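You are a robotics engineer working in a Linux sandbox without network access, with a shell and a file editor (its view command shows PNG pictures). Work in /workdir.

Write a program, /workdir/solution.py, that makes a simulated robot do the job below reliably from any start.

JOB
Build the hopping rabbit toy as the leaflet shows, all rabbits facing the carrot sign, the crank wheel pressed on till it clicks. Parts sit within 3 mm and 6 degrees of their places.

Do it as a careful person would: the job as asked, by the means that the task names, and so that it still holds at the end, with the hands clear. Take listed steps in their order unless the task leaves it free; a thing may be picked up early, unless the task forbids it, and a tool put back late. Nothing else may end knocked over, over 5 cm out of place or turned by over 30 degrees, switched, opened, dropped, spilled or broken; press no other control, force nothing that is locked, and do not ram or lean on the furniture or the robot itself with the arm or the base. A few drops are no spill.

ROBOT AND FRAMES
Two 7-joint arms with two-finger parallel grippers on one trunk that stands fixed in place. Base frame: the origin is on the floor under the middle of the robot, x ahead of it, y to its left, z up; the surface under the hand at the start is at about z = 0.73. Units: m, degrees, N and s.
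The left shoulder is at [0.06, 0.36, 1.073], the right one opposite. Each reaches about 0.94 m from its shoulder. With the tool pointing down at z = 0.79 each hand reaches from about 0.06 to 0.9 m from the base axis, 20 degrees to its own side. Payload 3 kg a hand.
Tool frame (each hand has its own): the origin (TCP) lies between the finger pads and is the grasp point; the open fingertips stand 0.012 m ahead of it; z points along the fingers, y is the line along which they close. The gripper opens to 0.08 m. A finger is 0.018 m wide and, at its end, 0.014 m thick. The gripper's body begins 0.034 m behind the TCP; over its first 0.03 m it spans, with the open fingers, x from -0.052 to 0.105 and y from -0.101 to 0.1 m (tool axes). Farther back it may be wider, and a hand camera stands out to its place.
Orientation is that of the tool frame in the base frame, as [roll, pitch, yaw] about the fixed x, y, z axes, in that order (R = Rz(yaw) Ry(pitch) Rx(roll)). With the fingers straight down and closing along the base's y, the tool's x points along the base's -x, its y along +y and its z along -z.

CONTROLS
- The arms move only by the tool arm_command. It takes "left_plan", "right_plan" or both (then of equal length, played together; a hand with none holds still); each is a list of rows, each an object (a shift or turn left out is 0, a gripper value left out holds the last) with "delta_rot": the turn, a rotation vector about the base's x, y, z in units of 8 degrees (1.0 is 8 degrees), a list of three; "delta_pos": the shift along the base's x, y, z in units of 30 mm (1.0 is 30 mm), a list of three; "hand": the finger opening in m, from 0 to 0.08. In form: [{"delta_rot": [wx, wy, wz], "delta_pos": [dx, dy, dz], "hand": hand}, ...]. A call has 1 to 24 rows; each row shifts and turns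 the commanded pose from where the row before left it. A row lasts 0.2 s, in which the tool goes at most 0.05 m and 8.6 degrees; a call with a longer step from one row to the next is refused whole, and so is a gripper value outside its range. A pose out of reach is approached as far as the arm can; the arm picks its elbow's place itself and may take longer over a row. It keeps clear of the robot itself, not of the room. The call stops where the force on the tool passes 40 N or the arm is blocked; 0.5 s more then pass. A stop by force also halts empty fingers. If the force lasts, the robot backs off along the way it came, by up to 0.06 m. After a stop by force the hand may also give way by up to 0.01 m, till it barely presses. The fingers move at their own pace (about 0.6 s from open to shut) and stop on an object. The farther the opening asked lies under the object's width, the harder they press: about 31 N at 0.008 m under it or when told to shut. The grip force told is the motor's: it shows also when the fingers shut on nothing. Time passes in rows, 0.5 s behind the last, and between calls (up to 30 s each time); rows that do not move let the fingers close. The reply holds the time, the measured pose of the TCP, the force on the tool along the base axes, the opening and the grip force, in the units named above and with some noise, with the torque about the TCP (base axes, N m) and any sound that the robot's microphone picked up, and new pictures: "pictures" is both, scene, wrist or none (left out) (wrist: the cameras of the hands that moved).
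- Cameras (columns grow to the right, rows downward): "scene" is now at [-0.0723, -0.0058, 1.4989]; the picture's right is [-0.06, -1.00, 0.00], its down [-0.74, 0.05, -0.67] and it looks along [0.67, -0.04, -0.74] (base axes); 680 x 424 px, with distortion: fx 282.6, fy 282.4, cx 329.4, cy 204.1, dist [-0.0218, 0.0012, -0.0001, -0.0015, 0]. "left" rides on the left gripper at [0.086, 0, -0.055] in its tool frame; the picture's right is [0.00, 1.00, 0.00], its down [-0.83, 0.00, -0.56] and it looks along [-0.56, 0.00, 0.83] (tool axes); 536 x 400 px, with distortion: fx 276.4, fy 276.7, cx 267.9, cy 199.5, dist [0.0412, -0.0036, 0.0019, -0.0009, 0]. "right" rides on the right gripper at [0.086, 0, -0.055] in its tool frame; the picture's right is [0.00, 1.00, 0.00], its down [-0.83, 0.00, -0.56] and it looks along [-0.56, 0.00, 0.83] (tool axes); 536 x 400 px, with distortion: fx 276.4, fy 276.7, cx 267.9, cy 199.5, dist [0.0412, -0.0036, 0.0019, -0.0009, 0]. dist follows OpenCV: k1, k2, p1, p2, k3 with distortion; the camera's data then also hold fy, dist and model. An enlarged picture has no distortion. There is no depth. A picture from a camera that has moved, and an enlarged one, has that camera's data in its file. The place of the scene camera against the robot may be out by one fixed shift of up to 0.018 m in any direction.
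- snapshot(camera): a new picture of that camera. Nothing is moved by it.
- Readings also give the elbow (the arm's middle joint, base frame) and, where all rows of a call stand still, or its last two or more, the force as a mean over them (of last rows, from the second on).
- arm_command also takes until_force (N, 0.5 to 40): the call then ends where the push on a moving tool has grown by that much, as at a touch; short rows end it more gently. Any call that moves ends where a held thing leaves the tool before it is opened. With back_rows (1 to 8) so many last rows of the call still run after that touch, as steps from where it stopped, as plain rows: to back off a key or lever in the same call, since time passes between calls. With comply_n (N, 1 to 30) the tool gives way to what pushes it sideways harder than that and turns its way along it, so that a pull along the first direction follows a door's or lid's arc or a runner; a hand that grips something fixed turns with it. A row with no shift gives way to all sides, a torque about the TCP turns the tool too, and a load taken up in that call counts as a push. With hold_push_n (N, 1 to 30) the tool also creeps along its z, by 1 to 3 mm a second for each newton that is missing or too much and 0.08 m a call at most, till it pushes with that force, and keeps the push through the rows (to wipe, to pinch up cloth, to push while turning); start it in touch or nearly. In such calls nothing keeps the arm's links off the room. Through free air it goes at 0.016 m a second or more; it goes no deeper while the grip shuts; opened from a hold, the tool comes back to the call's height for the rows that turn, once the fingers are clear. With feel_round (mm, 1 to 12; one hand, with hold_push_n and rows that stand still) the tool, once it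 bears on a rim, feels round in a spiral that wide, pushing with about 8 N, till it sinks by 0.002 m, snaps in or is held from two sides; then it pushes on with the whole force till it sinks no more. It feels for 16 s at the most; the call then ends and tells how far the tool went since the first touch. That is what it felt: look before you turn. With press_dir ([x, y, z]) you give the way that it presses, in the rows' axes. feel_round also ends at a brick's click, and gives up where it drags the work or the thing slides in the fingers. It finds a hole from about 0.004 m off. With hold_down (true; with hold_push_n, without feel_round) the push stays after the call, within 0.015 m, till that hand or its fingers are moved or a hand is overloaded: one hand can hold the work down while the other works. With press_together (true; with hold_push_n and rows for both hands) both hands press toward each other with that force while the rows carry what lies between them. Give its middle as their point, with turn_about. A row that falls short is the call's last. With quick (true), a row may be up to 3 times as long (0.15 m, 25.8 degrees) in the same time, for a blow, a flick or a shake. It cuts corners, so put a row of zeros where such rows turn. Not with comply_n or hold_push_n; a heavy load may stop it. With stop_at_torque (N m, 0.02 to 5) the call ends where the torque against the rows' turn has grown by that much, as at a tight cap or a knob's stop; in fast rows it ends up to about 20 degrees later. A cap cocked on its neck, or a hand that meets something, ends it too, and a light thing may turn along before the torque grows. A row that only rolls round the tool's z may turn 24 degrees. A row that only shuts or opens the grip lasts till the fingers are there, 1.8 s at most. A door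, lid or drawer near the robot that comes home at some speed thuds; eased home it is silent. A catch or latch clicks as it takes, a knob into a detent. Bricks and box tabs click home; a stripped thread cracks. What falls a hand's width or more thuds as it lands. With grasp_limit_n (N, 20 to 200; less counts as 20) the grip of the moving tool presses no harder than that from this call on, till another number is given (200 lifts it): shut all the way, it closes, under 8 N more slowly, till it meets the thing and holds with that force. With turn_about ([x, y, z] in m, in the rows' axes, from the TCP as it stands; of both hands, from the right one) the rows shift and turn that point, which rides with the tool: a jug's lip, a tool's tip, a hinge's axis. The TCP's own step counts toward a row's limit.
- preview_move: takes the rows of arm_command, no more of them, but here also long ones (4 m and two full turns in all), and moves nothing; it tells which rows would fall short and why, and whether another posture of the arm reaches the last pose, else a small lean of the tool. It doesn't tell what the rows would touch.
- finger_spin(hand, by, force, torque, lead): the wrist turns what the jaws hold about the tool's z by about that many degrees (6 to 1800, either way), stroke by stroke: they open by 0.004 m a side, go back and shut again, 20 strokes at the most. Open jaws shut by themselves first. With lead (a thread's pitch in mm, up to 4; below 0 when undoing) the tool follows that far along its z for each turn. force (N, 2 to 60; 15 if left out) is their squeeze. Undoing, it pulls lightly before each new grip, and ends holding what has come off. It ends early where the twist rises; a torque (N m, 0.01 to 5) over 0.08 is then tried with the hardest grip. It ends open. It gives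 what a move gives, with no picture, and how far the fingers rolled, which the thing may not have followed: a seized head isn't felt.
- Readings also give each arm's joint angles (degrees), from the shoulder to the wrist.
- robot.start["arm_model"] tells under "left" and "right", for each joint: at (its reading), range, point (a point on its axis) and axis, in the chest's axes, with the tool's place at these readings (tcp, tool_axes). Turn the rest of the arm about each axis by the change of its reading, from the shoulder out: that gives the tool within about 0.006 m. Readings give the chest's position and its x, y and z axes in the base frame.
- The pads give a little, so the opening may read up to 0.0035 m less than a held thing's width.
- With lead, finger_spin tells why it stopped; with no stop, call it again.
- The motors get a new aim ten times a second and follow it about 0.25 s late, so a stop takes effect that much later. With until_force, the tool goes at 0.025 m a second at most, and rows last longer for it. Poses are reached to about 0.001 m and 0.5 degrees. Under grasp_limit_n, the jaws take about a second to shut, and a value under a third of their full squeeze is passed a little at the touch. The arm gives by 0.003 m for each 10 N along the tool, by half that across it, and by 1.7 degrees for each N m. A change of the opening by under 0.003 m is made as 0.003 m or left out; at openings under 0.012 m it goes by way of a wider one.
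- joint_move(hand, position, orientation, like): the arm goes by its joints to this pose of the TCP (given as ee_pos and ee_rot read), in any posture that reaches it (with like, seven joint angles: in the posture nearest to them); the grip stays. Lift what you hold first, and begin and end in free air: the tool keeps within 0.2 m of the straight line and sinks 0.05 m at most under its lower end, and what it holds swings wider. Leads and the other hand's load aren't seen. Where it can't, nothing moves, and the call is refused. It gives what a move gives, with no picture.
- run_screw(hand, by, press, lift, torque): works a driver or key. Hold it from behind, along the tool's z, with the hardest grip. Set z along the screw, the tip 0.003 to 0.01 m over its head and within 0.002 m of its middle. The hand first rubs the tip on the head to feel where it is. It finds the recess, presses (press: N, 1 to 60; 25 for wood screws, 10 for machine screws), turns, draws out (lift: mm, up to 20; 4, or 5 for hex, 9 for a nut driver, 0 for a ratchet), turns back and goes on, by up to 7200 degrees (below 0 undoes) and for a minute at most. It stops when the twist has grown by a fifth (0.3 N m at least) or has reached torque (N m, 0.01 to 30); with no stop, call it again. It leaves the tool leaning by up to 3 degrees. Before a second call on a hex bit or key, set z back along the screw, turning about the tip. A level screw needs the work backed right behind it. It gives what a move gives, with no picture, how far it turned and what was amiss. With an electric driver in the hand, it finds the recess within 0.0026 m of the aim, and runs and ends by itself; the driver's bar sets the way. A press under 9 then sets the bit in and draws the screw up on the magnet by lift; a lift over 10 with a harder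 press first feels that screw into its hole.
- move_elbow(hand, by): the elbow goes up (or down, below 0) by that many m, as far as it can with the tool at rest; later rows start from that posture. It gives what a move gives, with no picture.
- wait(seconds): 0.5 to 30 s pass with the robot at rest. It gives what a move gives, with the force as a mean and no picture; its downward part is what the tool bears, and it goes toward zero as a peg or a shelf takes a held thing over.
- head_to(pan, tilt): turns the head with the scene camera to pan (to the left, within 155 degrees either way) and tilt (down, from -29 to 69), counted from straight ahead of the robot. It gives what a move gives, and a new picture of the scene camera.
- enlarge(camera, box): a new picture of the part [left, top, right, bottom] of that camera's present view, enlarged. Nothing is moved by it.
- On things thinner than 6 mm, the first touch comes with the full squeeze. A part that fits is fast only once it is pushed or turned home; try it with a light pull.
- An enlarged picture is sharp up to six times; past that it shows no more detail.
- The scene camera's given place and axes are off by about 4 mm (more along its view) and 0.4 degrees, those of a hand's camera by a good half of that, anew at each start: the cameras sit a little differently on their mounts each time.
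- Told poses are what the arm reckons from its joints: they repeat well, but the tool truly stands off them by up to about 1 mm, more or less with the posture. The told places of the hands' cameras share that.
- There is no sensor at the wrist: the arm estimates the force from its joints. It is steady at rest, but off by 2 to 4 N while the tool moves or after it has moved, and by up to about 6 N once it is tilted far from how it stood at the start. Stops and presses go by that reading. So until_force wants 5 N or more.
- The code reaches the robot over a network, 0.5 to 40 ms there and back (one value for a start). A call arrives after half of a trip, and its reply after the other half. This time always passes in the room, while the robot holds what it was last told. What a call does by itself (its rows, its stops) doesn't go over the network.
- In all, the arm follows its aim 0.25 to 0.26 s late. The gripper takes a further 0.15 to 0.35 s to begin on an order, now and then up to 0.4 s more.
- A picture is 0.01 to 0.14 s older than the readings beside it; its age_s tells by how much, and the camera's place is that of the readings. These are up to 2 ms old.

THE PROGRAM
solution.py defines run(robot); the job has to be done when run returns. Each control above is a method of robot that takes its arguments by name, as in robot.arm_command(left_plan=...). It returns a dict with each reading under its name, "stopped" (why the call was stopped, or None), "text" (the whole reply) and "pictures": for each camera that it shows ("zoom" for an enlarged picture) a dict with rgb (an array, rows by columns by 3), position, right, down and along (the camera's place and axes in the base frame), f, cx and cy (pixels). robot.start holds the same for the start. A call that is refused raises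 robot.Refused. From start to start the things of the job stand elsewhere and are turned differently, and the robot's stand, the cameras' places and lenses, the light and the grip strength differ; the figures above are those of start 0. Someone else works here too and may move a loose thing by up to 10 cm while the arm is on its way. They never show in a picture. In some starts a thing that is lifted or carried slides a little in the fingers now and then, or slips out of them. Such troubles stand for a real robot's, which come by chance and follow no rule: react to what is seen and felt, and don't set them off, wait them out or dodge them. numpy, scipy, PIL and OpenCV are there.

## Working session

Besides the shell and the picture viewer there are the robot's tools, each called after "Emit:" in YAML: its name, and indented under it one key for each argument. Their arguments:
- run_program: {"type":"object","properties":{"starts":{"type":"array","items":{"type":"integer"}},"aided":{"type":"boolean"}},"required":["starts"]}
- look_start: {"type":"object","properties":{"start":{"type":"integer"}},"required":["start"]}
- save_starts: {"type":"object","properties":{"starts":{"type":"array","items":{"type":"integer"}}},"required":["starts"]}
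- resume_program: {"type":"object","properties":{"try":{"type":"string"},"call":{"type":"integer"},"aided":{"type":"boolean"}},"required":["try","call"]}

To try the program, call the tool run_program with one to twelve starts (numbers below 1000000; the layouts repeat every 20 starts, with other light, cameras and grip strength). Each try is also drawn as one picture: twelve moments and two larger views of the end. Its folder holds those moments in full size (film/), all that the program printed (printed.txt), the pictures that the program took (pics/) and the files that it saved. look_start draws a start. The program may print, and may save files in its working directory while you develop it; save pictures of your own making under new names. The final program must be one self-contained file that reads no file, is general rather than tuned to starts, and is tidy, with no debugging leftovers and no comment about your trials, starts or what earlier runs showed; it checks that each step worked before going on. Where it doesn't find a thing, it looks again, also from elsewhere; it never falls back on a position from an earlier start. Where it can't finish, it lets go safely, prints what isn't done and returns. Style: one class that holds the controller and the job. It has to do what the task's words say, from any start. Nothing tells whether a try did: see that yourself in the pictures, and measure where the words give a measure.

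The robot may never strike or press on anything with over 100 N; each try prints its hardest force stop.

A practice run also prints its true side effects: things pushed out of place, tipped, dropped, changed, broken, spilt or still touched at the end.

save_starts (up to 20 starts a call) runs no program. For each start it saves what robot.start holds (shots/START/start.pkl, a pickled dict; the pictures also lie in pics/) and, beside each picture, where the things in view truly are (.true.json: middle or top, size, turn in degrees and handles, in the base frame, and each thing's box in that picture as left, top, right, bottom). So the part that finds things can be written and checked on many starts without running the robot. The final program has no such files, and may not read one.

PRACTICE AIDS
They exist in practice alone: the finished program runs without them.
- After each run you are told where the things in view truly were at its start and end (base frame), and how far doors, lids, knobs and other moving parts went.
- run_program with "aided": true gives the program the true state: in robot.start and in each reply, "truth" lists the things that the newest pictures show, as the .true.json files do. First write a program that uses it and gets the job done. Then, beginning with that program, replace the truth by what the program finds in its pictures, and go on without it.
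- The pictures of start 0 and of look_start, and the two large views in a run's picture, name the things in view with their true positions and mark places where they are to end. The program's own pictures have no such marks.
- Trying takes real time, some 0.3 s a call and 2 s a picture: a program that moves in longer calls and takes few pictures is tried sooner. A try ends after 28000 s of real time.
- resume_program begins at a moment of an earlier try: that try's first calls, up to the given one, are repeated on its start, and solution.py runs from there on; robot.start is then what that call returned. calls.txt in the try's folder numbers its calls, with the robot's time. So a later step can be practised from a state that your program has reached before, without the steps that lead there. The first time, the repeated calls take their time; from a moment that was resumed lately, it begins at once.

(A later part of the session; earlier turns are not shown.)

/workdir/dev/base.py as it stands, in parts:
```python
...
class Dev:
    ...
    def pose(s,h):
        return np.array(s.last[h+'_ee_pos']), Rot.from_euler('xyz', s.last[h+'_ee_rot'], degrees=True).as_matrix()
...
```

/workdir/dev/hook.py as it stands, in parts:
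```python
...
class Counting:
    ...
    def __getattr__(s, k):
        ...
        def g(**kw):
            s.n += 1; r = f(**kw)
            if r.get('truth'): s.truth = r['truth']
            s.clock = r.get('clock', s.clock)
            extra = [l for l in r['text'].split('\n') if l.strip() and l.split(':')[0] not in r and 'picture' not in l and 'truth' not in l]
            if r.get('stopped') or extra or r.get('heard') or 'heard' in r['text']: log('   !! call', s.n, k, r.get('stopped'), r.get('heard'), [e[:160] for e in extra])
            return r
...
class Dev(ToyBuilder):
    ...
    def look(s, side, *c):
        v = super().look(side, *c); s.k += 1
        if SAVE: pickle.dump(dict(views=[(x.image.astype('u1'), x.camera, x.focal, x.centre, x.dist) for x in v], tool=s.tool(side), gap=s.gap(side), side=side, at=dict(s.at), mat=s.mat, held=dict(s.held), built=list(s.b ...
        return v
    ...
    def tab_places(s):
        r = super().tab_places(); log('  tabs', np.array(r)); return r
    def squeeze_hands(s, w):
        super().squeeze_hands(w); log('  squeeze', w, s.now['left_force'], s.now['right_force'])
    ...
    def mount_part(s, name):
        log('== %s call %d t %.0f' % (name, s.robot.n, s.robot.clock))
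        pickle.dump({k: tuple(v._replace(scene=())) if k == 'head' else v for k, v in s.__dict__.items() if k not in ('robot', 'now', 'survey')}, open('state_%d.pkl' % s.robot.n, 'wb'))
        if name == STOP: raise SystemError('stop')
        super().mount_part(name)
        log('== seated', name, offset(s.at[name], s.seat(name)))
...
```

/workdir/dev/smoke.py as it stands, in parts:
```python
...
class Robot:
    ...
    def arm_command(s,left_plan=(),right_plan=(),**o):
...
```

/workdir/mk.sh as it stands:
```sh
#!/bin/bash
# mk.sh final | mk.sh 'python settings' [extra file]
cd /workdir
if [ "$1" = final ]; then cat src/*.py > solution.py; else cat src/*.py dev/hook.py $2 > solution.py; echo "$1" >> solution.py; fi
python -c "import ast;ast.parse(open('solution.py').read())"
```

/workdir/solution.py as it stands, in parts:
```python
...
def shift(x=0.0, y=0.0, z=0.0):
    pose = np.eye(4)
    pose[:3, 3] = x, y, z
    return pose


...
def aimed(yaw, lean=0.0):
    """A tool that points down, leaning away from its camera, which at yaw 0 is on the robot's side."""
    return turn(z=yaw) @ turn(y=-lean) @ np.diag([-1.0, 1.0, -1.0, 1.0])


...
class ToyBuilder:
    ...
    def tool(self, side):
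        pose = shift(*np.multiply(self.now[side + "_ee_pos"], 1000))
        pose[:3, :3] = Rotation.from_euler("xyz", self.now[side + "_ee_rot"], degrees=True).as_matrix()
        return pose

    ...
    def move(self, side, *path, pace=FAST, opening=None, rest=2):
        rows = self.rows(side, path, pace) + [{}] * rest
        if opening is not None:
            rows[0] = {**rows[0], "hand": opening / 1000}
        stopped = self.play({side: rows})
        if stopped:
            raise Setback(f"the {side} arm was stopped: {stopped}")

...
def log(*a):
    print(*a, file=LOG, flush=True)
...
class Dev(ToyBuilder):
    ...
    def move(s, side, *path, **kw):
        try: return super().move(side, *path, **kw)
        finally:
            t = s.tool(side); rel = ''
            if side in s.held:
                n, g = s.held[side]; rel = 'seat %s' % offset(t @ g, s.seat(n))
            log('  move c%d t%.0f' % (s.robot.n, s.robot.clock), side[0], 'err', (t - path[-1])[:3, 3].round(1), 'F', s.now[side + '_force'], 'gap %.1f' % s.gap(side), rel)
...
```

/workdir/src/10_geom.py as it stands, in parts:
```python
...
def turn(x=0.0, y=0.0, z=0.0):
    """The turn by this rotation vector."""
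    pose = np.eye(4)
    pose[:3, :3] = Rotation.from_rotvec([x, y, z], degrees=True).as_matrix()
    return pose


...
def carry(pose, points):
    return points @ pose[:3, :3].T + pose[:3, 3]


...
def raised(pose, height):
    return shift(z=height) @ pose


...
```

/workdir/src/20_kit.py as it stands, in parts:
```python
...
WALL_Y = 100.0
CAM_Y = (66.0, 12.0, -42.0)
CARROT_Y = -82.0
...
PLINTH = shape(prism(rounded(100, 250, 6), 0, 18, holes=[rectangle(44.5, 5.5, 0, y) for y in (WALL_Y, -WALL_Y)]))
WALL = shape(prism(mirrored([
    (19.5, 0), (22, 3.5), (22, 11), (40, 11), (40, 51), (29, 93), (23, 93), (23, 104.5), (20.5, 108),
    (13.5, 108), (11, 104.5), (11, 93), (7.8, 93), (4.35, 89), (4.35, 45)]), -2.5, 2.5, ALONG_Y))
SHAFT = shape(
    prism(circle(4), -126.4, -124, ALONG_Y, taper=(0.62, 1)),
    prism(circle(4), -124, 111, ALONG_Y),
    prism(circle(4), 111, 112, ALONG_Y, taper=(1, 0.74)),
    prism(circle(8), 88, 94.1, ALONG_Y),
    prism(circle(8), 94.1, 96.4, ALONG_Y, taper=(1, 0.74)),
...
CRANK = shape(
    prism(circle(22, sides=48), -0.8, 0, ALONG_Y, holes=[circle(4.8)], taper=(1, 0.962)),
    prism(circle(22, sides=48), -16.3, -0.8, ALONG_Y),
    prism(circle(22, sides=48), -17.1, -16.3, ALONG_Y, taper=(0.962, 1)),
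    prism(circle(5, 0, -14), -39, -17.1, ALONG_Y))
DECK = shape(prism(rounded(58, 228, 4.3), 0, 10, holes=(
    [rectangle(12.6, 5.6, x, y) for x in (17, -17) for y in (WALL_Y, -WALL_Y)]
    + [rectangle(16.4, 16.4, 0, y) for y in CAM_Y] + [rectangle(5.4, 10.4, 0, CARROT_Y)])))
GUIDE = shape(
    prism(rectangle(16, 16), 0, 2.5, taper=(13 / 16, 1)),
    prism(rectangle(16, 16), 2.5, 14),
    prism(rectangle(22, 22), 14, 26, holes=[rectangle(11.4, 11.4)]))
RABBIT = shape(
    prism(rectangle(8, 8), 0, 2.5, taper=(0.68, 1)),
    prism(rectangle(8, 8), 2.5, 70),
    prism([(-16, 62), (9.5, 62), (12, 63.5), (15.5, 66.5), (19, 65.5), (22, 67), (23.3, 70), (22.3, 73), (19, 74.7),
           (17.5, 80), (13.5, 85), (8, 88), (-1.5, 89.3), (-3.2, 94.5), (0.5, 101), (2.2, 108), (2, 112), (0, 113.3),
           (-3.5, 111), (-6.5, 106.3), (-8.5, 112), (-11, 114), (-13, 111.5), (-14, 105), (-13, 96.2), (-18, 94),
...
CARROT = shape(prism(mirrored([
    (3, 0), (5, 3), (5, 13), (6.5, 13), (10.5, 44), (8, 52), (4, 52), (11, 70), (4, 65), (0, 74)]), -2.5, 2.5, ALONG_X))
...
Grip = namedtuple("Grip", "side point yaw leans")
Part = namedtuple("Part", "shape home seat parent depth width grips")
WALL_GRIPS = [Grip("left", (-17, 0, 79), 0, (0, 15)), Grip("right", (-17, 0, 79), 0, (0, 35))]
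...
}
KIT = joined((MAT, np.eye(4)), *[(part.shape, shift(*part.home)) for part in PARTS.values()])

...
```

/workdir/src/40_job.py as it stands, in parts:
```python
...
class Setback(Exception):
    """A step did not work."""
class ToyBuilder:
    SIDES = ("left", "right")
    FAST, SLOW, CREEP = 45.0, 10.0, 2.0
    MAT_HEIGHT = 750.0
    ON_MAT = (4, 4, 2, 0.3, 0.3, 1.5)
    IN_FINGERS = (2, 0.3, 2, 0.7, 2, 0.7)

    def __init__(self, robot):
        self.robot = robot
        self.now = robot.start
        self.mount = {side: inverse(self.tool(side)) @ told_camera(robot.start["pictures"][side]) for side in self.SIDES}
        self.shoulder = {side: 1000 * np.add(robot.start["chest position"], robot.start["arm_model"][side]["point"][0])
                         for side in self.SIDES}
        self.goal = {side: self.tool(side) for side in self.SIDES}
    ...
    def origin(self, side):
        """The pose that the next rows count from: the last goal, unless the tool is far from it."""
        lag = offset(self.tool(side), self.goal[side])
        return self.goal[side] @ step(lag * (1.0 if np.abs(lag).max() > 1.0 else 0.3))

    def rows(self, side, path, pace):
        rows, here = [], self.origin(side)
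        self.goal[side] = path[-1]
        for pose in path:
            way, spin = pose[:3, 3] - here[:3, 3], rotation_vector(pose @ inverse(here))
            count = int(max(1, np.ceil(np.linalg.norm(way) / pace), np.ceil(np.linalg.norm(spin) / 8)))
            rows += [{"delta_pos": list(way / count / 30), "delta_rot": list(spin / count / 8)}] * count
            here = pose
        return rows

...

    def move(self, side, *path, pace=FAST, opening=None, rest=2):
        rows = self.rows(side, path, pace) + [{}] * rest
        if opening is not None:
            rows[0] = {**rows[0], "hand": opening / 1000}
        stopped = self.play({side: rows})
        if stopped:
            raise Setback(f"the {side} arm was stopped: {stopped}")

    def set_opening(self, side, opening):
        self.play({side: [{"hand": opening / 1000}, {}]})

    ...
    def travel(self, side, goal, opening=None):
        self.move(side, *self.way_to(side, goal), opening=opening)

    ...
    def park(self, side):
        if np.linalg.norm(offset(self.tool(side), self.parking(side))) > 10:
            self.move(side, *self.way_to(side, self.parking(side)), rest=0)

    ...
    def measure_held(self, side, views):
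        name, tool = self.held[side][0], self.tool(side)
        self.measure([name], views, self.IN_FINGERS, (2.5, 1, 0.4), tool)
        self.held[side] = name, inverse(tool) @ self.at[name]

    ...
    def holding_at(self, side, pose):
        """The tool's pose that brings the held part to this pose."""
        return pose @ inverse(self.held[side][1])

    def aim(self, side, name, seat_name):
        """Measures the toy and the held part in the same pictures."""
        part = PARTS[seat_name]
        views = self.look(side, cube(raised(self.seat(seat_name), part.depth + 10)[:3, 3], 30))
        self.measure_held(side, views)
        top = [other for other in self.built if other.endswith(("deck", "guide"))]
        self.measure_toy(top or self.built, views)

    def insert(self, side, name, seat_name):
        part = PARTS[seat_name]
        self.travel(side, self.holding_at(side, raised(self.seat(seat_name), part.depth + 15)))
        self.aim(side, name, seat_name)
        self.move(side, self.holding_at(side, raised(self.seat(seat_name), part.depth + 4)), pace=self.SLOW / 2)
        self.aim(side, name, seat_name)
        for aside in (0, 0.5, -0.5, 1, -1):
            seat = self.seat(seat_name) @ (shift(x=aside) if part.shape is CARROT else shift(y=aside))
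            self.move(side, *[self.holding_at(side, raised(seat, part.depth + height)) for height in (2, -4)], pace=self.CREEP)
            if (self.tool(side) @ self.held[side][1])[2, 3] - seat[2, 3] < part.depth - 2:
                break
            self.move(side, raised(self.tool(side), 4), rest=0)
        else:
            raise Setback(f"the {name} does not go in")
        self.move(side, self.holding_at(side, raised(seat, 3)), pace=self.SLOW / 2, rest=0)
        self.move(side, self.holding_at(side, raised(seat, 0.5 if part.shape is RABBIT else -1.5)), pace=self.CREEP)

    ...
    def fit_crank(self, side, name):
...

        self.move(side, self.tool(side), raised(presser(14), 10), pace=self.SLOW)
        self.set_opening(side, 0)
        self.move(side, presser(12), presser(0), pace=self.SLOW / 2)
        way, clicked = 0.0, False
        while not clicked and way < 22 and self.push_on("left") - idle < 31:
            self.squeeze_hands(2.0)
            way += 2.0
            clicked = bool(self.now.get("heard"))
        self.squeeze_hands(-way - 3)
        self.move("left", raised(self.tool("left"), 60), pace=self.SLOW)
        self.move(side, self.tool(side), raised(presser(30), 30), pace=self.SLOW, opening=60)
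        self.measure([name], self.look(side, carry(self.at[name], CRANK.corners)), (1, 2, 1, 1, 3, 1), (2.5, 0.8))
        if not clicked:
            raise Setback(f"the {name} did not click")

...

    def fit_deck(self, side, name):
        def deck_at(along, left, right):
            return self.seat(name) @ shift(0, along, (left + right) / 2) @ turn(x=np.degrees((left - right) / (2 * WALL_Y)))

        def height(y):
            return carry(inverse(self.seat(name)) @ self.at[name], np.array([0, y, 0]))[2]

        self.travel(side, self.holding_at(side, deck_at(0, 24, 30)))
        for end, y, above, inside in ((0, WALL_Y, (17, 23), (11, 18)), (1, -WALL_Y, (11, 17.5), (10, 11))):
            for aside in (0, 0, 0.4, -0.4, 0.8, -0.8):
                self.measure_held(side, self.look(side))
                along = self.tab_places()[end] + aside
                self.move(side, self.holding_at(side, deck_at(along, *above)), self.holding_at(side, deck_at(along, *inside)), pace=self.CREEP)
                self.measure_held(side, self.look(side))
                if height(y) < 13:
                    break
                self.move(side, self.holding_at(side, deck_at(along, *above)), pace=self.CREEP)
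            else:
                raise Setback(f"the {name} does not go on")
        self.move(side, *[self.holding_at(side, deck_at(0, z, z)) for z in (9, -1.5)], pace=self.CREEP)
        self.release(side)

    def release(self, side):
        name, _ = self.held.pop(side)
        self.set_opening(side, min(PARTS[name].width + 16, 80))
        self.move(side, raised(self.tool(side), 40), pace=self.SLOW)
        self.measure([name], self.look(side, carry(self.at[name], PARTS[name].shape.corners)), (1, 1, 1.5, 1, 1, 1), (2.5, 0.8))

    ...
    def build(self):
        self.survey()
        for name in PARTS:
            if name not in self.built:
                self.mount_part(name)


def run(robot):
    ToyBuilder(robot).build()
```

```bash
cd /workdir && cat > dev/x30.py <<'E'
def MAIN(d):
    r = d.robot
    d.mat = shift(615, -50, 750); d.at = {}
    d.move('left', shift(675, -15, 960) @ aimed(-90))
    def row(z, n=1): return [{'delta_pos': [0, 0, z / 30 / n]}] * n
    def P(): return d.tool('left')[:3, 3]
    def series(tag, dz, n, N=10, rest=2, **o):
        top, bot = [], []
        for i in range(N):
            d.now = r.arm_command(left_plan=row(-dz, n) + [{}] * rest, **o); bot.append(P())
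            d.now = r.arm_command(left_plan=row(dz, n) + [{}] * rest); top.append(P())
        top, bot = np.array(top), np.array(bot)
        log(tag, 'top mean', top.mean(0), 'sd', top.std(0), 'bot mean', bot.mean(0), 'sd', bot.std(0), 'diff sd', (bot[1:] - top[:-1]).std(0))
        log('   y', np.c_[bot[:, 1], top[:, 1]].ravel().round(1))
    series('6/3', 6, 3)
    series('6/1', 6, 1)
    series('2/1', 2, 1)
    series('3/6', 3, 6)
    series('6/3 rest0', 6, 3, rest=0)
    series('6/3 rest8', 6, 3, rest=8)
    series('6/3 until', 6, 3, until_force=20)
    series('6/3 comply', 6, 3, comply_n=10)
    for i in range(8):
        d.now = r.arm_command(left_plan=[{}] * 3); log('still', P())
    for i in range(12):
        d.now = r.arm_command(left_plan=row(-0.4)); log('tiny', P())
    log(d.now['text'])
E
./mk.sh "" dev/x30.py && sed -i 's/^SAVE, STOP, RESUME, MAIN = .*/SAVE, STOP, RESUME, MAIN = True, None, None, lambda d: d.build()/' solution.py && tail -30 solution.py | head -5; python dev/smoke.py 2>&1 | tail -3
```

```text
    print('built', len(d.built), 'calls', r.n, 'clock', r.clock)
SAVE, STOP, RESUME, MAIN = True, None, None, lambda d: d.build()
def MAIN(d):
    r = d.robot
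    d.mat = shift(615, -50, 750); d.at = {}
built 1 calls 181 clock 272.49999999999955
```

Emit:
run_program:
  starts: [0]
  aided: true

```text
start 0: the program ran to its end; ended at 277 s after 181 calls; force stops 0; side effects: none; picture: runs/024_start0/film.png
truly, at the start (base frame, m): end wall middle [0.685, 0.14, 0.804], turned -90.0 degrees; end wall middle [0.685, 0.195, 0.804], turned -90.0 degrees; cam shaft middle [0.57, -0.057, 0.779], turned -146.0 degrees; grass deck middle [0.493, -0.05, 0.765], turned -90.0 degrees; guide block middle [0.545, -0.235, 0.763], turned -90.0 degrees; white hopping rabbit middle [0.545, 0.12, 0.807], turned -90.0 degrees; guide block middle [0.545, -0.29, 0.763], turned -90.0 degrees; pink hopping rabbit middle [0.545, 0.192, 0.807], turned -90.0 degrees; guide block middle [0.545, -0.345, 0.763], turned -90.0 degrees; yellow hopping rabbit middle [0.545, 0.264, 0.807], turned -90.0 degrees; carrot sign middle [0.685, -0.34, 0.787], turned -90.0 degrees; crank wheel middle [0.685, -0.259, 0.772], turned 163.0 degrees; toy plinth middle [0.675, -0.05, 0.759], turned -90.0 degrees; cam toy board middle [0.615, -0.05, 0.757], turned -90.0 degrees; cam toy leaflet middle [0.932, -0.078, 0.863], turned -78.0 degrees
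truly, at the end (base frame, m): end wall middle [0.685, 0.14, 0.804], turned -90.0 degrees; end wall middle [0.685, 0.195, 0.804], turned -90.0 degrees; cam shaft middle [0.57, -0.057, 0.779], turned -146.0 degrees; grass deck middle [0.493, -0.05, 0.765], turned -90.0 degrees; guide block middle [0.545, -0.235, 0.763], turned -90.0 degrees; white hopping rabbit middle [0.545, 0.12, 0.807], turned -90.0 degrees; guide block middle [0.545, -0.29, 0.763], turned -90.0 degrees; pink hopping rabbit middle [0.545, 0.192, 0.807], turned -90.0 degrees; guide block middle [0.545, -0.345, 0.763], turned -90.0 degrees; yellow hopping rabbit middle [0.545, 0.264, 0.807], turned -90.0 degrees; carrot sign middle [0.685, -0.34, 0.787], turned -90.0 degrees; crank wheel middle [0.685, -0.259, 0.772], turned 163.0 degrees; toy plinth middle [0.675, -0.05, 0.759], turned -90.0 degrees; cam toy board middle [0.615, -0.05, 0.757], turned -90.0 degrees; cam toy leaflet middle [0.932, -0.078, 0.863], turned -78.0 degrees
built 1 calls 181 clock 276.6
```

```bash
cd /workdir && dev/lg 024_start0 200
```

```text
 move c1 t3 l err [0.4 0.4 0.8] F [1.1, 0.1, -0.5] gap 80.1 
6/3 top mean [675.07 -15. 960.65] sd [0.21 0.21 0.24] bot mean [675.07 -15.07 954.68] sd [0.13 0.2 0.29] diff sd [0.21 0.11 0.41]
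 y [-14.8 -14.7 -14.9 -14.8 -14.8 -14.8 -15. -14.9 -15. -14.9 -15.2 -15. -15.2 -15.1 -15.1 -15.4 -15.4 -15.1 -15.3 -15.3]
6/1 top mean [675.39 -15.03 960.62] sd [0.34 0.22 0.25] bot mean [675.24 -14.98 954.74] sd [0.36 0.24 0.17] diff sd [0.35 0.36 0.37]
 y [-15.5 -15.6 -14.5 -14.9 -14.9 -15.1 -15.1 -15. -14.9 -14.7 -14.8 -15. -15. -15.1 -15. -14.9 -15. -15. -15.1 -15.]
2/1 top mean [675.4 -15.26 960.74] sd [0.14 0.12 0.24] bot mean [675.33 -15.32 958.7] sd [0.08 0.17 0.19] diff sd [0.15 0.18 0.38]
 y [-15. -15.1 -15.3 -15.2 -15.3 -15.2 -15.4 -15.2 -15.2 -15.1 -15.6 -15.3 -15.2 -15.5 -15.6 -15.4 -15.3 -15.3 -15.3 -15.3]
3/6 top mean [675.08 -14.8 960.33] sd [0.09 0.36 0.21] bot mean [675. -14.84 957.9] sd [0.11 0.4 0.37] diff sd [0.12 0.13 0.45]
 y [-15.4 -15.5 -15.5 -15.5 -15.4 -14.6 -14.6 -14.5 -14.8 -14.7 -14.5 -14.5 -14.5 -14.7 -14.6 -14.6 -14.5 -14.6 -14.6 -14.8]
6/3 rest0 top mean [675.15 -14.78 960.78] sd [0.2 0.15 0.34] bot mean [675.03 -14.87 954.78] sd [0.21 0.14 0.19] diff sd [0.14 0.13 0.49]
 y [-14.6 -14.6 -14.8 -14.7 -14.8 -14.8 -14.8 -14.7 -14.9 -14.9 -14.9 -14.7 -15.1 -14.8 -14.8 -14.6 -14.9 -14.9 -15.1 -15.1]
6/3 rest8 top mean [674.98 -14.76 960.56] sd [0.11 0.12 0.2] bot mean [675. -14.8 954.72] sd [0.13 0.13 0.17] diff sd [0.08 0.06 0.26]
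 y [-15. -14.7 -14.8 -14.9 -14.9 -15. -14.9 -14.8 -14.8 -14.8 -14.9 -14.7 -14.7 -14.6 -14.6 -14.7 -14.8 -14.6 -14.6 -14.8]
6/3 until top mean [675.07 -14.71 960.6] sd [0.11 0.15 0.27] bot mean [674.98 -14.7 954.74] sd [0.11 0.14 0.33] diff sd [0.14 0.15 0.52]
 y [-14.8 -14.5 -14.7 -14.6 -14.7 -14.8 -14.8 -14.8 -14.9 -14.8 -14.8 -15. -14.7 -14.8 -14.7 -14.5 -14.4 -14.7 -14.5 -14.6]
6/3 comply top mean [675.23 -14.77 960.61] sd [0.13 0.21 0.18] bot mean [675.17 -14.67 954.84] sd [0.09 0.17 0.32] diff sd [0.15 0.16 0.4]
 y [-14.3 -15.1 -14.8 -15. -14.8 -14.6 -14.8 -14.6 -14.5 -14.6 -14.6 -14.9 -14.8 -14.8 -14.9 -14.7 -14.6 -14.4 -14.6 -15.]
still [675.3 -15. 960.2]
still [675.3 -15. 960.2]
still [675.3 -15. 960.2]
still [675.3 -15. 960.2]
still [675.3 -15. 960.2]
still [675.3 -15. 960.2]
still [675.3 -15. 960.2]
still [675.3 -15. 960.2]
tiny [675.3 -15. 960.2]
tiny [675.3 -15. 960.2]
tiny [675.1 -14.9 959.2]
tiny [675.1 -15. 959.3]
tiny [675.1 -15. 959.3]
tiny [675.5 -14.9 957.9]
tiny [675.5 -14.9 958.]
tiny [675.3 -14.7 957.2]
tiny [675.3 -14.7 957.2]
tiny [675.3 -14.7 957.2]
tiny [675.5 -14.9 956.]
tiny [675.5 -14.9 956.1]
clock: 276.6
left_ee_pos: [0.6755, -0.0149, 0.9561]
left_ee_rot: [-179.8, 0.0, 90.2]
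left_force: [1.4, -0.1, -0.3]
left_torque: [0.09, 0.18, 0.17]
left_finger_gap: 0.0801
left_grip_force: 0.0
left_joint angles: [19.7, 38.1, 15.3, 81.3, -10.6, 62.1, -52.9]
left_elbow: [0.295, 0.2521, 1.272]
right_ee_pos: [0.6609, -0.2097, 0.9893]
right_ee_rot: [180.0, -0.1, -179.9]
right_force: [-1.0, 1.5, -0.4]
right_torque: [-0.16, 0.05, 0.16]
right_finger_gap: 0.0801
right_grip_force: 0.1
right_joint angles: [9.7, 17.0, 4.7, 108.4, -1.7, 54.7, 15.1]
right_elbow: [0.2268, -0.3251, 1.3511]
left joints allow a turn about the tool's z of: [170.0, -180.0]
chest position: [0.0001, 0.0, 1.0731]
chest axes: [[1.0, 0.0, 0.0], [0.0, 1.0, 0.0], [0.0, 0.0, 1.0]]
head pan, tilt: [-3.6, 47.8]
```

```bash
cd /workdir
python - <<'E'
import re
p='src/40_job.py'; s=open(p).read()
s=s.replace('''    def rows(self, side, path, pace):
        rows, here = [], self.origin(side)
        self.goal[side] = path[-1]
''','''    def rows(self, side, path, pace, start=None):
        rows, here = [], self.origin(side) if start is None else start
        self.goal[side] = path[-1]
''')
s=s.replace('''    def move(self, side, *path, pace=FAST, opening=None, rest=2):
        rows = self.rows(side, path, pace) + [{}] * rest
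''','''    def move(self, side, *path, pace=FAST, opening=None, rest=2, start=None):
        rows = self.rows(side, path, pace, start) + [{}] * rest
''')
s=s.replace('''    def set_opening(self, side, opening):
''','''    def nudge(self, side, way, pace=CREEP):
        """Shifts the commanded pose by just this much, wherever the tool has got to."""
        self.move(side, shift(*way) @ self.goal[side], pace=pace, rest=1, start=self.goal[side])

    def set_opening(self, side, opening):
''')
a=s.index('    def insert(self'); b=s.index('    def squeeze_hands')
s=s[:a]+'''    def line_up(self, side, pose, point, within):
        """Brings a point of the held part right over its place in this pose; bobbing keeps the joints from sticking."""
        name, point = self.held[side][0], np.array(point, float)
        for bob in (1.5, -1.5) * 4:
            miss = (carry(pose, point) - carry(self.at[name], point)) * [1, 1, 0]
            if (np.abs(miss @ pose[:3, :2]) < within).all():
                return
            self.nudge(side, 0.8 * miss + [0, 0, bob])

    def peck(self, side, pose, point, within, depth):
        """From over its place, lowers a point of the held part to this depth under the pose; backs off if it is held up."""
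        name, point = self.held[side][0], np.array(point, float)
        self.move(side, self.holding_at(side, raised(pose, 2)), pace=self.CREEP)
        self.line_up(side, pose, point, within)
        way = (carry(self.at[name], point) - carry(pose, point))[2] + depth
        self.nudge(side, (0, 0, -way))
        self.measure_held(side, self.look(side))
        if (carry(pose, point) - carry(self.at[name], point))[2] > depth / 2:
            return True
        self.nudge(side, (0, 0, way))
        return False

    def insert(self, side, name, seat_name):
        part = PARTS[seat_name]
        self.travel(side, self.holding_at(side, raised(self.seat(seat_name), part.depth + 15)))
        self.aim(side, name, seat_name)
        self.move(side, self.holding_at(side, raised(self.seat(seat_name), part.depth + 4)), pace=self.SLOW / 2)
        for aside in self.SEARCH:
            self.aim(side, name, seat_name)
            seat = self.seat(seat_name) @ (shift(x=aside) if part.shape is CARROT else shift(y=aside))
            if self.peck(side, raised(seat, part.depth), (0, 0, 0), part.within, 4):
                break
        else:
            raise Setback(f"the {name} does not go in")
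        self.nudge(side, (0, 0, seat[2, 3] + 3 - self.at[name][2, 3]), pace=self.SLOW / 2)
        self.nudge(side, (0, 0, seat[2, 3] + (0.5 if part.shape is RABBIT else -1.5) - self.at[name][2, 3]))

'''+s[b:]
a=s.index('    def fit_deck(self'); b=s.index('    def release')
s=s[:a]+'''    def fit_deck(self, side, name):
        """Sets the deck aslant on the left wall's tabs, then on the right wall's, then lowers it."""
        def aslant(along, y, height):
            return self.seat(name) @ shift(0, along + y, height) @ turn(x=-2) @ shift(y=-y)

        part = PARTS[name]
        self.travel(side, self.holding_at(side, aslant(0, WALL_Y, part.depth + 9)))
        self.measure_held(side, self.look(side))
        for end, y in enumerate((WALL_Y, -WALL_Y)):
            for aside in self.SEARCH:
                along = self.tab_places()[end] + aside
                if self.peck(side, aslant(along, y, part.depth), (0, y, 0), part.within, 3.4):
                    break
            else:
                raise Setback(f"the {name} does not go on")
        self.move(side, *[self.holding_at(side, raised(self.seat(name), height)) for height in (5, -1.5)], pace=self.CREEP)
        self.release(side)

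'''+s[b:]
s=s.replace('''    IN_FINGERS =''','''    SEARCH = (0, 0, 0.3, -0.3, 0.6, -0.6, 0, 0.9, -0.9, 0.3, -0.3, 1.2, -1.2)
    IN_FINGERS =''')
s=s.replace('''clicked = bool(self.now.get("heard"))''','''clicked = any(word in str(self.now.get("heard")) for word in ("snap", "click"))''')
s=s.replace('''                self.mount_part(name)

''','''                self.mount_part(name)
        for side in self.SIDES:
            self.park(side)

''')
open(p,'w').write(s)
p='src/20_kit.py'; s=open(p).read()
a=s.index('Part = namedtuple'); b=s.index('KIT = joined')
s=s[:a]+'''Part = namedtuple("Part", "shape home seat parent depth within width grips")
WALL_GRIPS = [Grip("left", (-17, 0, 79), 0, (0, 15)), Grip("right", (-17, 0, 79), 0, (0, 35))]
GUIDE_GRIPS = [Grip(side, (0, 0, 24), 0, (0, 30)) for side in ("right", "left")]
RABBIT_GRIPS = [Grip("left", (0, -2, 83), -90, (15, 45))]
PARTS = {
    "plinth": Part(PLINTH, (60, 0, 0), (0, 0, 0), None, 0, None, 100, []),
    "right wall": Part(WALL, (70, 190, 0), (0, -WALL_Y, 7), "plinth", 11, (0.6, 0.15), 5, WALL_GRIPS),
    "left wall": Part(WALL, (70, 245, 0), (0, WALL_Y, 7), "plinth", 11, (0.6, 0.15), 5, WALL_GRIPS),
    "cam shaft": Part(SHAFT, (-45, 0, 30), (0, 0, 56), "plinth", 52, (0.6, 0.6), 8,
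                      [Grip("left", (0, 39, 0), -90, (0, 0)), Grip("right", (0, -65, 0), 90, (0, 0))]),
    "crank wheel": Part(CRANK, (70, -189.5, 22), (0, -112, 56), "cam shaft", 14, None, 43,
                        [Grip("right", (0, -11, -4), -90, (-15, -15))]),
    "deck": Part(DECK, (-122, 0, 10), (0, 0, 100), "plinth", 15, (0.6, 0.15), 58,
                 [Grip("left", (0, 35, 5), -90, (0, 0)), Grip("right", (0, -35, 5), 90, (0, 0))]),
    "left guide": Part(GUIDE, (-70, -185, 0), (0, CAM_Y[0], 96), "deck", 14, (0.4, 0.4), 22, GUIDE_GRIPS),
    "middle guide": Part(GUIDE, (-70, -240, 0), (0, CAM_Y[1], 96), "deck", 14, (0.4, 0.4), 22, GUIDE_GRIPS),
    "right guide": Part(GUIDE, (-70, -295, 0), (0, CAM_Y[2], 96), "deck", 14, (0.4, 0.4), 22, GUIDE_GRIPS),
    "yellow rabbit": Part(RABBIT, (-70, 314, 0), (0, CAM_Y[2], 79.3), "right guide", 43, (0.4, 0.4), 5, RABBIT_GRIPS),
    "pink rabbit": Part(RABBIT, (-70, 242, 0), (0, CAM_Y[1], 79.3), "middle guide", 43, (0.4, 0.4), 5, RABBIT_GRIPS),
    "white rabbit": Part(RABBIT, (-70, 170, 0), (0, CAM_Y[0], 69), "left guide", 53, (0.4, 0.4), 5, RABBIT_GRIPS),
    "carrot sign": Part(CARROT, (70, -290, 0), (0, CARROT_Y, 97), "deck", 13, (0.15, 0.6), 5,
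                        [Grip("right", (0, 0, 44), 90, (30, 40))]),
}
'''+s[b:]
open(p,'w').write(s)
p='dev/hook.py'; s=open(p).read()
s=s.replace('''    def squeeze_hands(s, w):''','''    def peck(s, *a):
        r = super().peck(*a); log(' PECK', s.held[a[0]][0], r); return r
    def squeeze_hands(s, w):''')
s=s.replace("if r.get('stopped') or extra or r.get('heard') or 'heard' in r['text']: log('   !! call', s.n, k, r.get('stopped'), r.get('heard'), [e[:160] for e in extra])","if r.get('stopped') or extra or r.get('heard') or 'heard' in r['text']: log('   !! call', s.n, k, r.get('stopped'), r.get('heard'), [e[:160] for e in extra])")
open(p,'w').write(s)
E
./mk.sh "" && python dev/smoke.py
```

```text
built 13 calls 293 clock 300.0
```

Emit:
run_program:
  starts: [1,2,5,11,12,19]
  aided: true

```text
start 1: the program ran to its end; ended at 208 s after 183 calls; force stops 0; side effects: none; picture: runs/025_start1/film.png
truly, at the start (base frame, m): end wall middle [0.735, 0.19, 0.804], turned -90.0 degrees; end wall middle [0.735, 0.245, 0.804], turned -90.0 degrees; cam shaft middle [0.62, -0.007, 0.779], turned -146.0 degrees; grass deck middle [0.543, 0.0, 0.765], turned -90.0 degrees; guide block middle [0.595, -0.185, 0.763], turned -90.0 degrees; white hopping rabbit middle [0.595, 0.171, 0.807], turned -90.0 degrees; guide block middle [0.595, -0.24, 0.763], turned -90.0 degrees; pink hopping rabbit middle [0.595, 0.243, 0.807], turned -90.0 degrees; guide block middle [0.595, -0.295, 0.763], turned -90.0 degrees; yellow hopping rabbit middle [0.595, 0.315, 0.807], turned -90.0 degrees; carrot sign middle [0.735, -0.29, 0.787], turned -90.0 degrees; crank wheel middle [0.735, -0.209, 0.772], turned 163.0 degrees; cam toy board middle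 [0.665, 0.0, 0.757], turned -90.0 degrees; toy plinth middle [0.725, 0.0, 0.759], turned -90.0 degrees
truly, at the end (base frame, m): end wall middle [0.721, -0.098, 0.811], turned -90.0 degrees; end wall middle [0.721, 0.102, 0.811], turned -90.0 degrees; cam shaft middle [0.722, -0.005, 0.804], turned 47.0 degrees; grass deck middle [0.722, 0.002, 0.855], turned -90.0 degrees; guide block middle [0.591, -0.183, 0.764], turned -90.0 degrees; white hopping rabbit middle [0.591, 0.172, 0.807], turned -90.0 degrees; guide block middle [0.591, -0.238, 0.764], turned -90.0 degrees; pink hopping rabbit middle [0.591, 0.245, 0.807], turned -90.0 degrees; guide block middle [0.589, -0.293, 0.763], turned -90.0 degrees; yellow hopping rabbit middle [0.591, 0.316, 0.807], turned -90.0 degrees; carrot sign middle [0.73, -0.288, 0.787], turned -90.0 degrees; crank wheel middle [0.721, -0.13, 0.806], turned 0.0 degrees; cam toy board middle [0.66, 0.002, 0.757], turned -90.0 degrees; toy plinth middle [0.721, 0.002, 0.759], turned -90.0 degrees; cam toy leaflet middle [0.973, 0.02, 0.863], turned -89.0 degrees
ENDED Setback('the left guide is not where it should be')
built 6 calls 183 clock 207.5

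start 2: the program ran to its end; ended at 378 s after 333 calls; force stops 0; side effects: none; picture: runs/025_start2/film.png
truly, at the start (base frame, m): end wall middle [0.635, 0.24, 0.804], turned -90.0 degrees; end wall middle [0.635, 0.295, 0.804], turned -90.0 degrees; cam shaft middle [0.52, 0.043, 0.779], turned -146.0 degrees; grass deck middle [0.443, 0.05, 0.765], turned -90.0 degrees; guide block middle [0.495, -0.135, 0.763], turned -90.0 degrees; white hopping rabbit middle [0.495, 0.22, 0.807], turned -90.0 degrees; guide block middle [0.495, -0.19, 0.763], turned -90.0 degrees; pink hopping rabbit middle [0.495, 0.292, 0.807], turned -90.0 degrees; guide block middle [0.495, -0.245, 0.763], turned -90.0 degrees; yellow hopping rabbit middle [0.495, 0.364, 0.807], turned -90.0 degrees; carrot sign middle [0.635, -0.24, 0.787], turned -90.0 degrees; crank wheel middle [0.635, -0.159, 0.772], turned 163.0 degrees; toy plinth middle [0.625, 0.05, 0.759], turned -90.0 degrees; cam toy board middle [0.565, 0.05, 0.757], turned -90.0 degrees
truly, at the end (base frame, m): end wall middle [0.625, -0.05, 0.811], turned -90.0 degrees; end wall middle [0.625, 0.15, 0.811], turned -90.0 degrees; cam shaft middle [0.625, 0.044, 0.804], turned 12.0 degrees; grass deck middle [0.626, 0.05, 0.855], turned -90.0 degrees; guide block middle [0.625, 0.116, 0.859], turned -90.0 degrees; white hopping rabbit middle [0.626, 0.116, 0.875], turned -90.0 degrees; guide block middle [0.625, 0.062, 0.859], turned -90.0 degrees; pink hopping rabbit middle [0.625, 0.062, 0.885], turned -90.0 degrees; guide block middle [0.625, 0.008, 0.859], turned -90.0 degrees; yellow hopping rabbit middle [0.626, 0.008, 0.885], turned -90.0 degrees; carrot sign middle [0.625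, -0.032, 0.884], turned -90.0 degrees; crank wheel middle [0.625, -0.081, 0.806], turned 180.0 degrees
built 13 calls 333 clock 378.4

start 5: the program ran to its end; ended at 385 s after 341 calls; force stops 0; side effects: none; picture: runs/025_start5/film.png
truly, at the start (base frame, m): end wall middle [0.635, 0.14, 0.804], turned -90.0 degrees; end wall middle [0.635, 0.195, 0.804], turned -90.0 degrees; cam shaft middle [0.52, -0.057, 0.779], turned -146.0 degrees; grass deck middle [0.443, -0.05, 0.765], turned -90.0 degrees; guide block middle [0.495, -0.235, 0.763], turned -90.0 degrees; white hopping rabbit middle [0.495, 0.12, 0.807], turned -90.0 degrees; guide block middle [0.495, -0.29, 0.763], turned -90.0 degrees; pink hopping rabbit middle [0.495, 0.192, 0.807], turned -90.0 degrees; guide block middle [0.495, -0.345, 0.763], turned -90.0 degrees; yellow hopping rabbit middle [0.495, 0.264, 0.807], turned -90.0 degrees; carrot sign middle [0.635, -0.34, 0.787], turned -90.0 degrees; crank wheel middle [0.635, -0.259, 0.772], turned 163.0 degrees; cam toy leaflet middle [0.885, 0.056, 0.863], turned -95.0 degrees; toy plinth middle [0.625, -0.05, 0.759], turned -90.0 degrees; cam toy board middle [0.565, -0.05, 0.757], turned -90.0 degrees
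truly, at the end (base frame, m): end wall middle [0.622, -0.149, 0.811], turned -90.0 degrees; end wall middle [0.623, 0.051, 0.811], turned -90.0 degrees; cam shaft middle [0.623, -0.055, 0.804], turned 7.0 degrees; grass deck middle [0.623, -0.048, 0.855], turned -90.0 degrees; guide block middle [0.623, 0.018, 0.859], turned -90.0 degrees; white hopping rabbit middle [0.624, 0.018, 0.875], turned -90.0 degrees; guide block middle [0.623, -0.036, 0.859], turned -90.0 degrees; pink hopping rabbit middle [0.622, -0.037, 0.885], turned -90.0 degrees; guide block middle [0.623, -0.09, 0.859], turned -90.0 degrees; yellow hopping rabbit middle [0.623, -0.09, 0.885], turned -90.0 degrees; carrot sign middle [0.623, -0.131, 0.884], turned -90.0 degrees; crank wheel middle [0.622, -0.179, 0.806], turned 0.0 degrees
built 13 calls 341 clock 384.9

start 11: the program ran to its end; ended at 192 s after 171 calls; force stops 0; side effects: none; picture: runs/025_start11/film.png
truly, at the start (base frame, m): end wall middle [0.785, 0.24, 0.804], turned -90.0 degrees; end wall middle [0.785, 0.295, 0.804], turned -90.0 degrees; cam shaft middle [0.67, 0.043, 0.779], turned -146.0 degrees; grass deck middle [0.593, 0.05, 0.765], turned -90.0 degrees; guide block middle [0.645, -0.135, 0.763], turned -90.0 degrees; white hopping rabbit middle [0.645, 0.22, 0.807], turned -90.0 degrees; guide block middle [0.645, -0.19, 0.763], turned -90.0 degrees; pink hopping rabbit middle [0.645, 0.292, 0.807], turned -90.0 degrees; guide block middle [0.645, -0.245, 0.763], turned -90.0 degrees; yellow hopping rabbit middle [0.645, 0.364, 0.807], turned -90.0 degrees; carrot sign middle [0.785, -0.24, 0.787], turned -90.0 degrees; crank wheel middle [0.785, -0.16, 0.772], turned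 163.0 degrees; toy plinth middle [0.775, 0.05, 0.759], turned -90.0 degrees; cam toy board middle [0.715, 0.05, 0.757], turned -90.0 degrees
truly, at the end (base frame, m): end wall middle [0.77, -0.049, 0.811], turned -90.0 degrees; end wall middle [0.77, 0.151, 0.811], turned -90.0 degrees; cam shaft middle [0.771, 0.045, 0.804], turned 21.0 degrees; guide block middle [0.64, -0.134, 0.763], turned -90.0 degrees; guide block middle [0.64, -0.189, 0.763], turned -90.0 degrees; guide block middle [0.64, -0.244, 0.763], turned -90.0 degrees; carrot sign middle [0.78, -0.239, 0.787], turned -90.0 degrees; crank wheel middle [0.771, -0.08, 0.806], turned 2.0 degrees; cam toy board middle [0.71, 0.051, 0.757], turned -90.0 degrees; toy plinth middle [0.77, 0.051, 0.759], turned -90.0 degrees; cam toy leaflet middle [1.04, -0.008, 0.863], turned -89.0 degrees
ENDED Setback('the left guide is not where it should be')
built 6 calls 171 clock 192.4

start 12: the program ran to its end; ended at 420 s after 361 calls; force stops 1, the hardest at 40 N; side effects: none; picture: runs/025_start12/film.png
truly, at the start (base frame, m): end wall middle [0.785, 0.14, 0.804], turned -90.0 degrees; end wall middle [0.785, 0.195, 0.804], turned -90.0 degrees; cam shaft middle [0.67, -0.057, 0.779], turned -146.0 degrees; grass deck middle [0.593, -0.05, 0.765], turned -90.0 degrees; guide block middle [0.645, -0.235, 0.763], turned -90.0 degrees; white hopping rabbit middle [0.645, 0.121, 0.807], turned -90.0 degrees; guide block middle [0.645, -0.29, 0.763], turned -90.0 degrees; pink hopping rabbit middle [0.645, 0.193, 0.807], turned -90.0 degrees; guide block middle [0.645, -0.345, 0.763], turned -90.0 degrees; yellow hopping rabbit middle [0.645, 0.265, 0.807], turned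 -90.0 degrees; carrot sign middle [0.785, -0.34, 0.787], turned -90.0 degrees; crank wheel middle [0.785, -0.259, 0.772], turned 163.0 degrees; cam toy board middle [0.715, -0.05, 0.757], turned -90.0 degrees; toy plinth middle [0.775, -0.05, 0.759], turned -90.0 degrees
truly, at the end (base frame, m): end wall middle [0.774, -0.15, 0.811], turned -90.0 degrees; end wall middle [0.775, 0.05, 0.811], turned -90.0 degrees; cam shaft middle [0.775, -0.056, 0.804], turned 2.0 degrees; grass deck middle [0.775, -0.049, 0.855], turned -90.0 degrees; guide block middle [0.775, 0.016, 0.859], turned -90.0 degrees; white hopping rabbit middle [0.775, 0.016, 0.875], turned -91.0 degrees; guide block middle [0.774, -0.037, 0.859], turned -90.0 degrees; pink hopping rabbit middle [0.774, -0.037, 0.885], turned -90.0 degrees; guide block middle [0.774, -0.091, 0.859], turned -90.0 degrees; yellow hopping rabbit middle [0.775, -0.091, 0.886], turned -90.0 degrees; carrot sign middle [0.775, -0.127, 0.896], turned -90.0 degrees; crank wheel middle [0.774, -0.18, 0.806], turned 1.0 degrees
built 13 calls 361 clock 420.5

start 19: the program ran to its end; ended at 384 s after 338 calls; force stops 0; side effects: none; picture: runs/025_start19/film.png
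truly, at the start (base frame, m): end wall middle [0.635, 0.19, 0.804], turned -90.0 degrees; end wall middle [0.635, 0.245, 0.804], turned -90.0 degrees; cam shaft middle [0.52, -0.007, 0.779], turned -146.0 degrees; grass deck middle [0.443, 0.0, 0.765], turned -90.0 degrees; guide block middle [0.495, -0.185, 0.763], turned -90.0 degrees; white hopping rabbit middle [0.495, 0.17, 0.807], turned -90.0 degrees; guide block middle [0.495, -0.24, 0.763], turned -90.0 degrees; pink hopping rabbit middle [0.495, 0.242, 0.807], turned -90.0 degrees; guide block middle [0.495, -0.295, 0.763], turned -90.0 degrees; yellow hopping rabbit middle [0.495, 0.314, 0.807], turned -90.0 degrees; carrot sign middle [0.635, -0.29, 0.787], turned -90.0 degrees; crank wheel middle [0.635, -0.209, 0.772], turned 163.0 degrees; toy plinth middle [0.625, 0.0, 0.759], turned -90.0 degrees; cam toy board middle [0.565, 0.0, 0.757], turned -90.0 degrees; cam toy leaflet middle [0.852, 0.076, 0.863], turned -88.0 degrees
truly, at the end (base frame, m): end wall middle [0.623, -0.099, 0.811], turned -90.0 degrees; end wall middle [0.623, 0.101, 0.811], turned -90.0 degrees; cam shaft middle [0.623, -0.005, 0.804], turned 2.0 degrees; grass deck middle [0.623, 0.002, 0.855], turned -90.0 degrees; guide block middle [0.624, 0.068, 0.859], turned -90.0 degrees; white hopping rabbit middle [0.624, 0.068, 0.875], turned -90.0 degrees; guide block middle [0.623, 0.013, 0.859], turned -90.0 degrees; pink hopping rabbit middle [0.622, 0.014, 0.885], turned -90.0 degrees; guide block middle [0.623, -0.04, 0.859], turned -90.0 degrees; yellow hopping rabbit middle [0.623, -0.04, 0.886], turned -90.0 degrees; carrot sign middle [0.623, -0.081, 0.884], turned -90.0 degrees; crank wheel middle [0.624, -0.129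, 0.806], turned 0.0 degrees
built 13 calls 338 clock 383.7
```

```bash
cd /workdir; for s in 1 2 5 11 12 19; do echo "--- $s"; dev/lg 025_start$s | grep '!!\|PECK\|grip ' | tr '\n' ';' | sed 's/ PECK //g; s/ grip / /g; s/ lean / /g' | cut -c1-1500; echo; done; dev/lg 025_start1 | tail -14
```

```text
--- 1
 right wall left 5 0;right wall True; left wall left 0 0;left wall True; cam shaft left 0 0;cam shaft True; crank wheel right 15 0; !! call 113 arm_command None snap []; deck left 0 0;deck False;deck False;deck False;deck False;deck True;deck True; left guide right 0 0;

--- 2
 right wall left 0 0;right wall True; left wall left 0 0;left wall True; cam shaft left 0 0;cam shaft True; crank wheel right 15 0; !! call 112 arm_command None snap []; deck left 0 0;deck True;deck True; left guide right 0 0;left guide True; middle guide right 0 0;middle guide True; right guide right 0 0;right guide True; yellow rabbit left 15 0;yellow rabbit True; pink rabbit left 15 0;pink rabbit True; white rabbit left 15 0;white rabbit True; carrot sign right 30 0;carrot sign True;

--- 5
 right wall left 0 0;right wall True; left wall left 0 0;left wall True; cam shaft left 0 0;cam shaft True; crank wheel right 15 0; !! call 122 arm_command None snap []; deck left 0 0;deck True;deck False;deck True; left guide right 0 0;left guide True; middle guide right 0 0;middle guide True; right guide right 0 0;right guide True; yellow rabbit left 15 0;yellow rabbit True; pink rabbit left 15 0;pink rabbit True; white rabbit left 15 0;white rabbit True; carrot sign right 30 0;carrot sign True;

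--- 11
 right wall left 5 0;right wall True; left wall left 0 0;left wall True; cam shaft left 0 0;cam shaft True; crank wheel right 15 0; !! call 106 arm_command None snap []; deck left 0 0;deck False;deck False;deck False;deck True;deck True; left guide left 0 0;

--- 12
 right wall left 15 28.945194070151274; right wall left 0 0;right wall True; right wall right 5 0;right wall True; left wall left 0 0;left wall True; cam shaft right 0 0;cam shaft True; crank wheel right 15 0; !! call 144 arm_command None snap []; deck right 0 0;deck True;deck True; left guide right 5 0;left guide True; middle guide right 0 0;middle guide True; right guide right 0 0;right guide True; yellow rabbit left 35 0;yellow rabbit True; pink rabbit left 20 0;pink rabbit True; white rabbit left 15 0;white rabbit True; carrot sign right 30 0; !! call 334 arm_command stopped in row 1 (right hand): the force on the tool passed its limit at 40 N (the readings are from after the stop); the commanded pose is now t;carrot sign False;carrot sign True;

--- 19
 right wall left 0 0;right wall True; left wall left 0 0;left wall True; cam shaft left 0 0;cam shaft True; crank wheel right 15 0; !! call 121 arm_command None snap []; deck left 0 0;deck False;deck True;deck True; left guide right 0 0;left guide True; middle guide right 0 0;middle guide True; right guide right 0 0;right guide True; yellow rabbit left 15 0;yellow rabbit True; pink rabbit left 15 0;pink rabbit True; white rabbit left 15 0;white rabbit True; carrot sign right 30 0;carrot sign True;

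 PECK deck True
 move c173 t193 l err [-0.1 -0.3 2.] F [-2.2, -0.7, 3.4] gap 57.4 seat [-0.04 -0.31 0.55 -0.05 -0.09 0.02]
 move c175 t196 l err [-0.2 0.3 0.] F [-0.7, 0.3, -1.7] gap 74.2 
 v044 c176 deck +0 moved [0.05 0.5 -0.03 0.04 0.17 0.04] match (0.98, 235) true [-0.4 0.3 0.]
== seated deck [0.01 0.19 0.52 -0.02 0.08 0.06]
== left guide call 176 t 196
 grip left guide right lean 0 0
 move c177 t201 l err [0.3 0.8 -0.5] F [-1.9, -0.1, -0.6] gap 74.2 
 move c178 t205 r err [0.4 -0.3 -0.5] F [1.0, -1.1, -1.9] gap 43.7 
 v045 c180 left guide +0 moved [-1.75 1.89 0.64 -0.02 0.01 -0.31] match (0.52, 258) true [2.7 0.4 0.1]
 move c181 t208 r err [0.1 -0.2 0.1] F [-0.4, -1.1, -0.4] gap 43.7 
 v046 c183 left guide +0 moved [0. 0. 0. 0. 0. 0.] match None true [2.7 0.4 0.1]
<run_path>.Setback: the left guide is not where it should be
```

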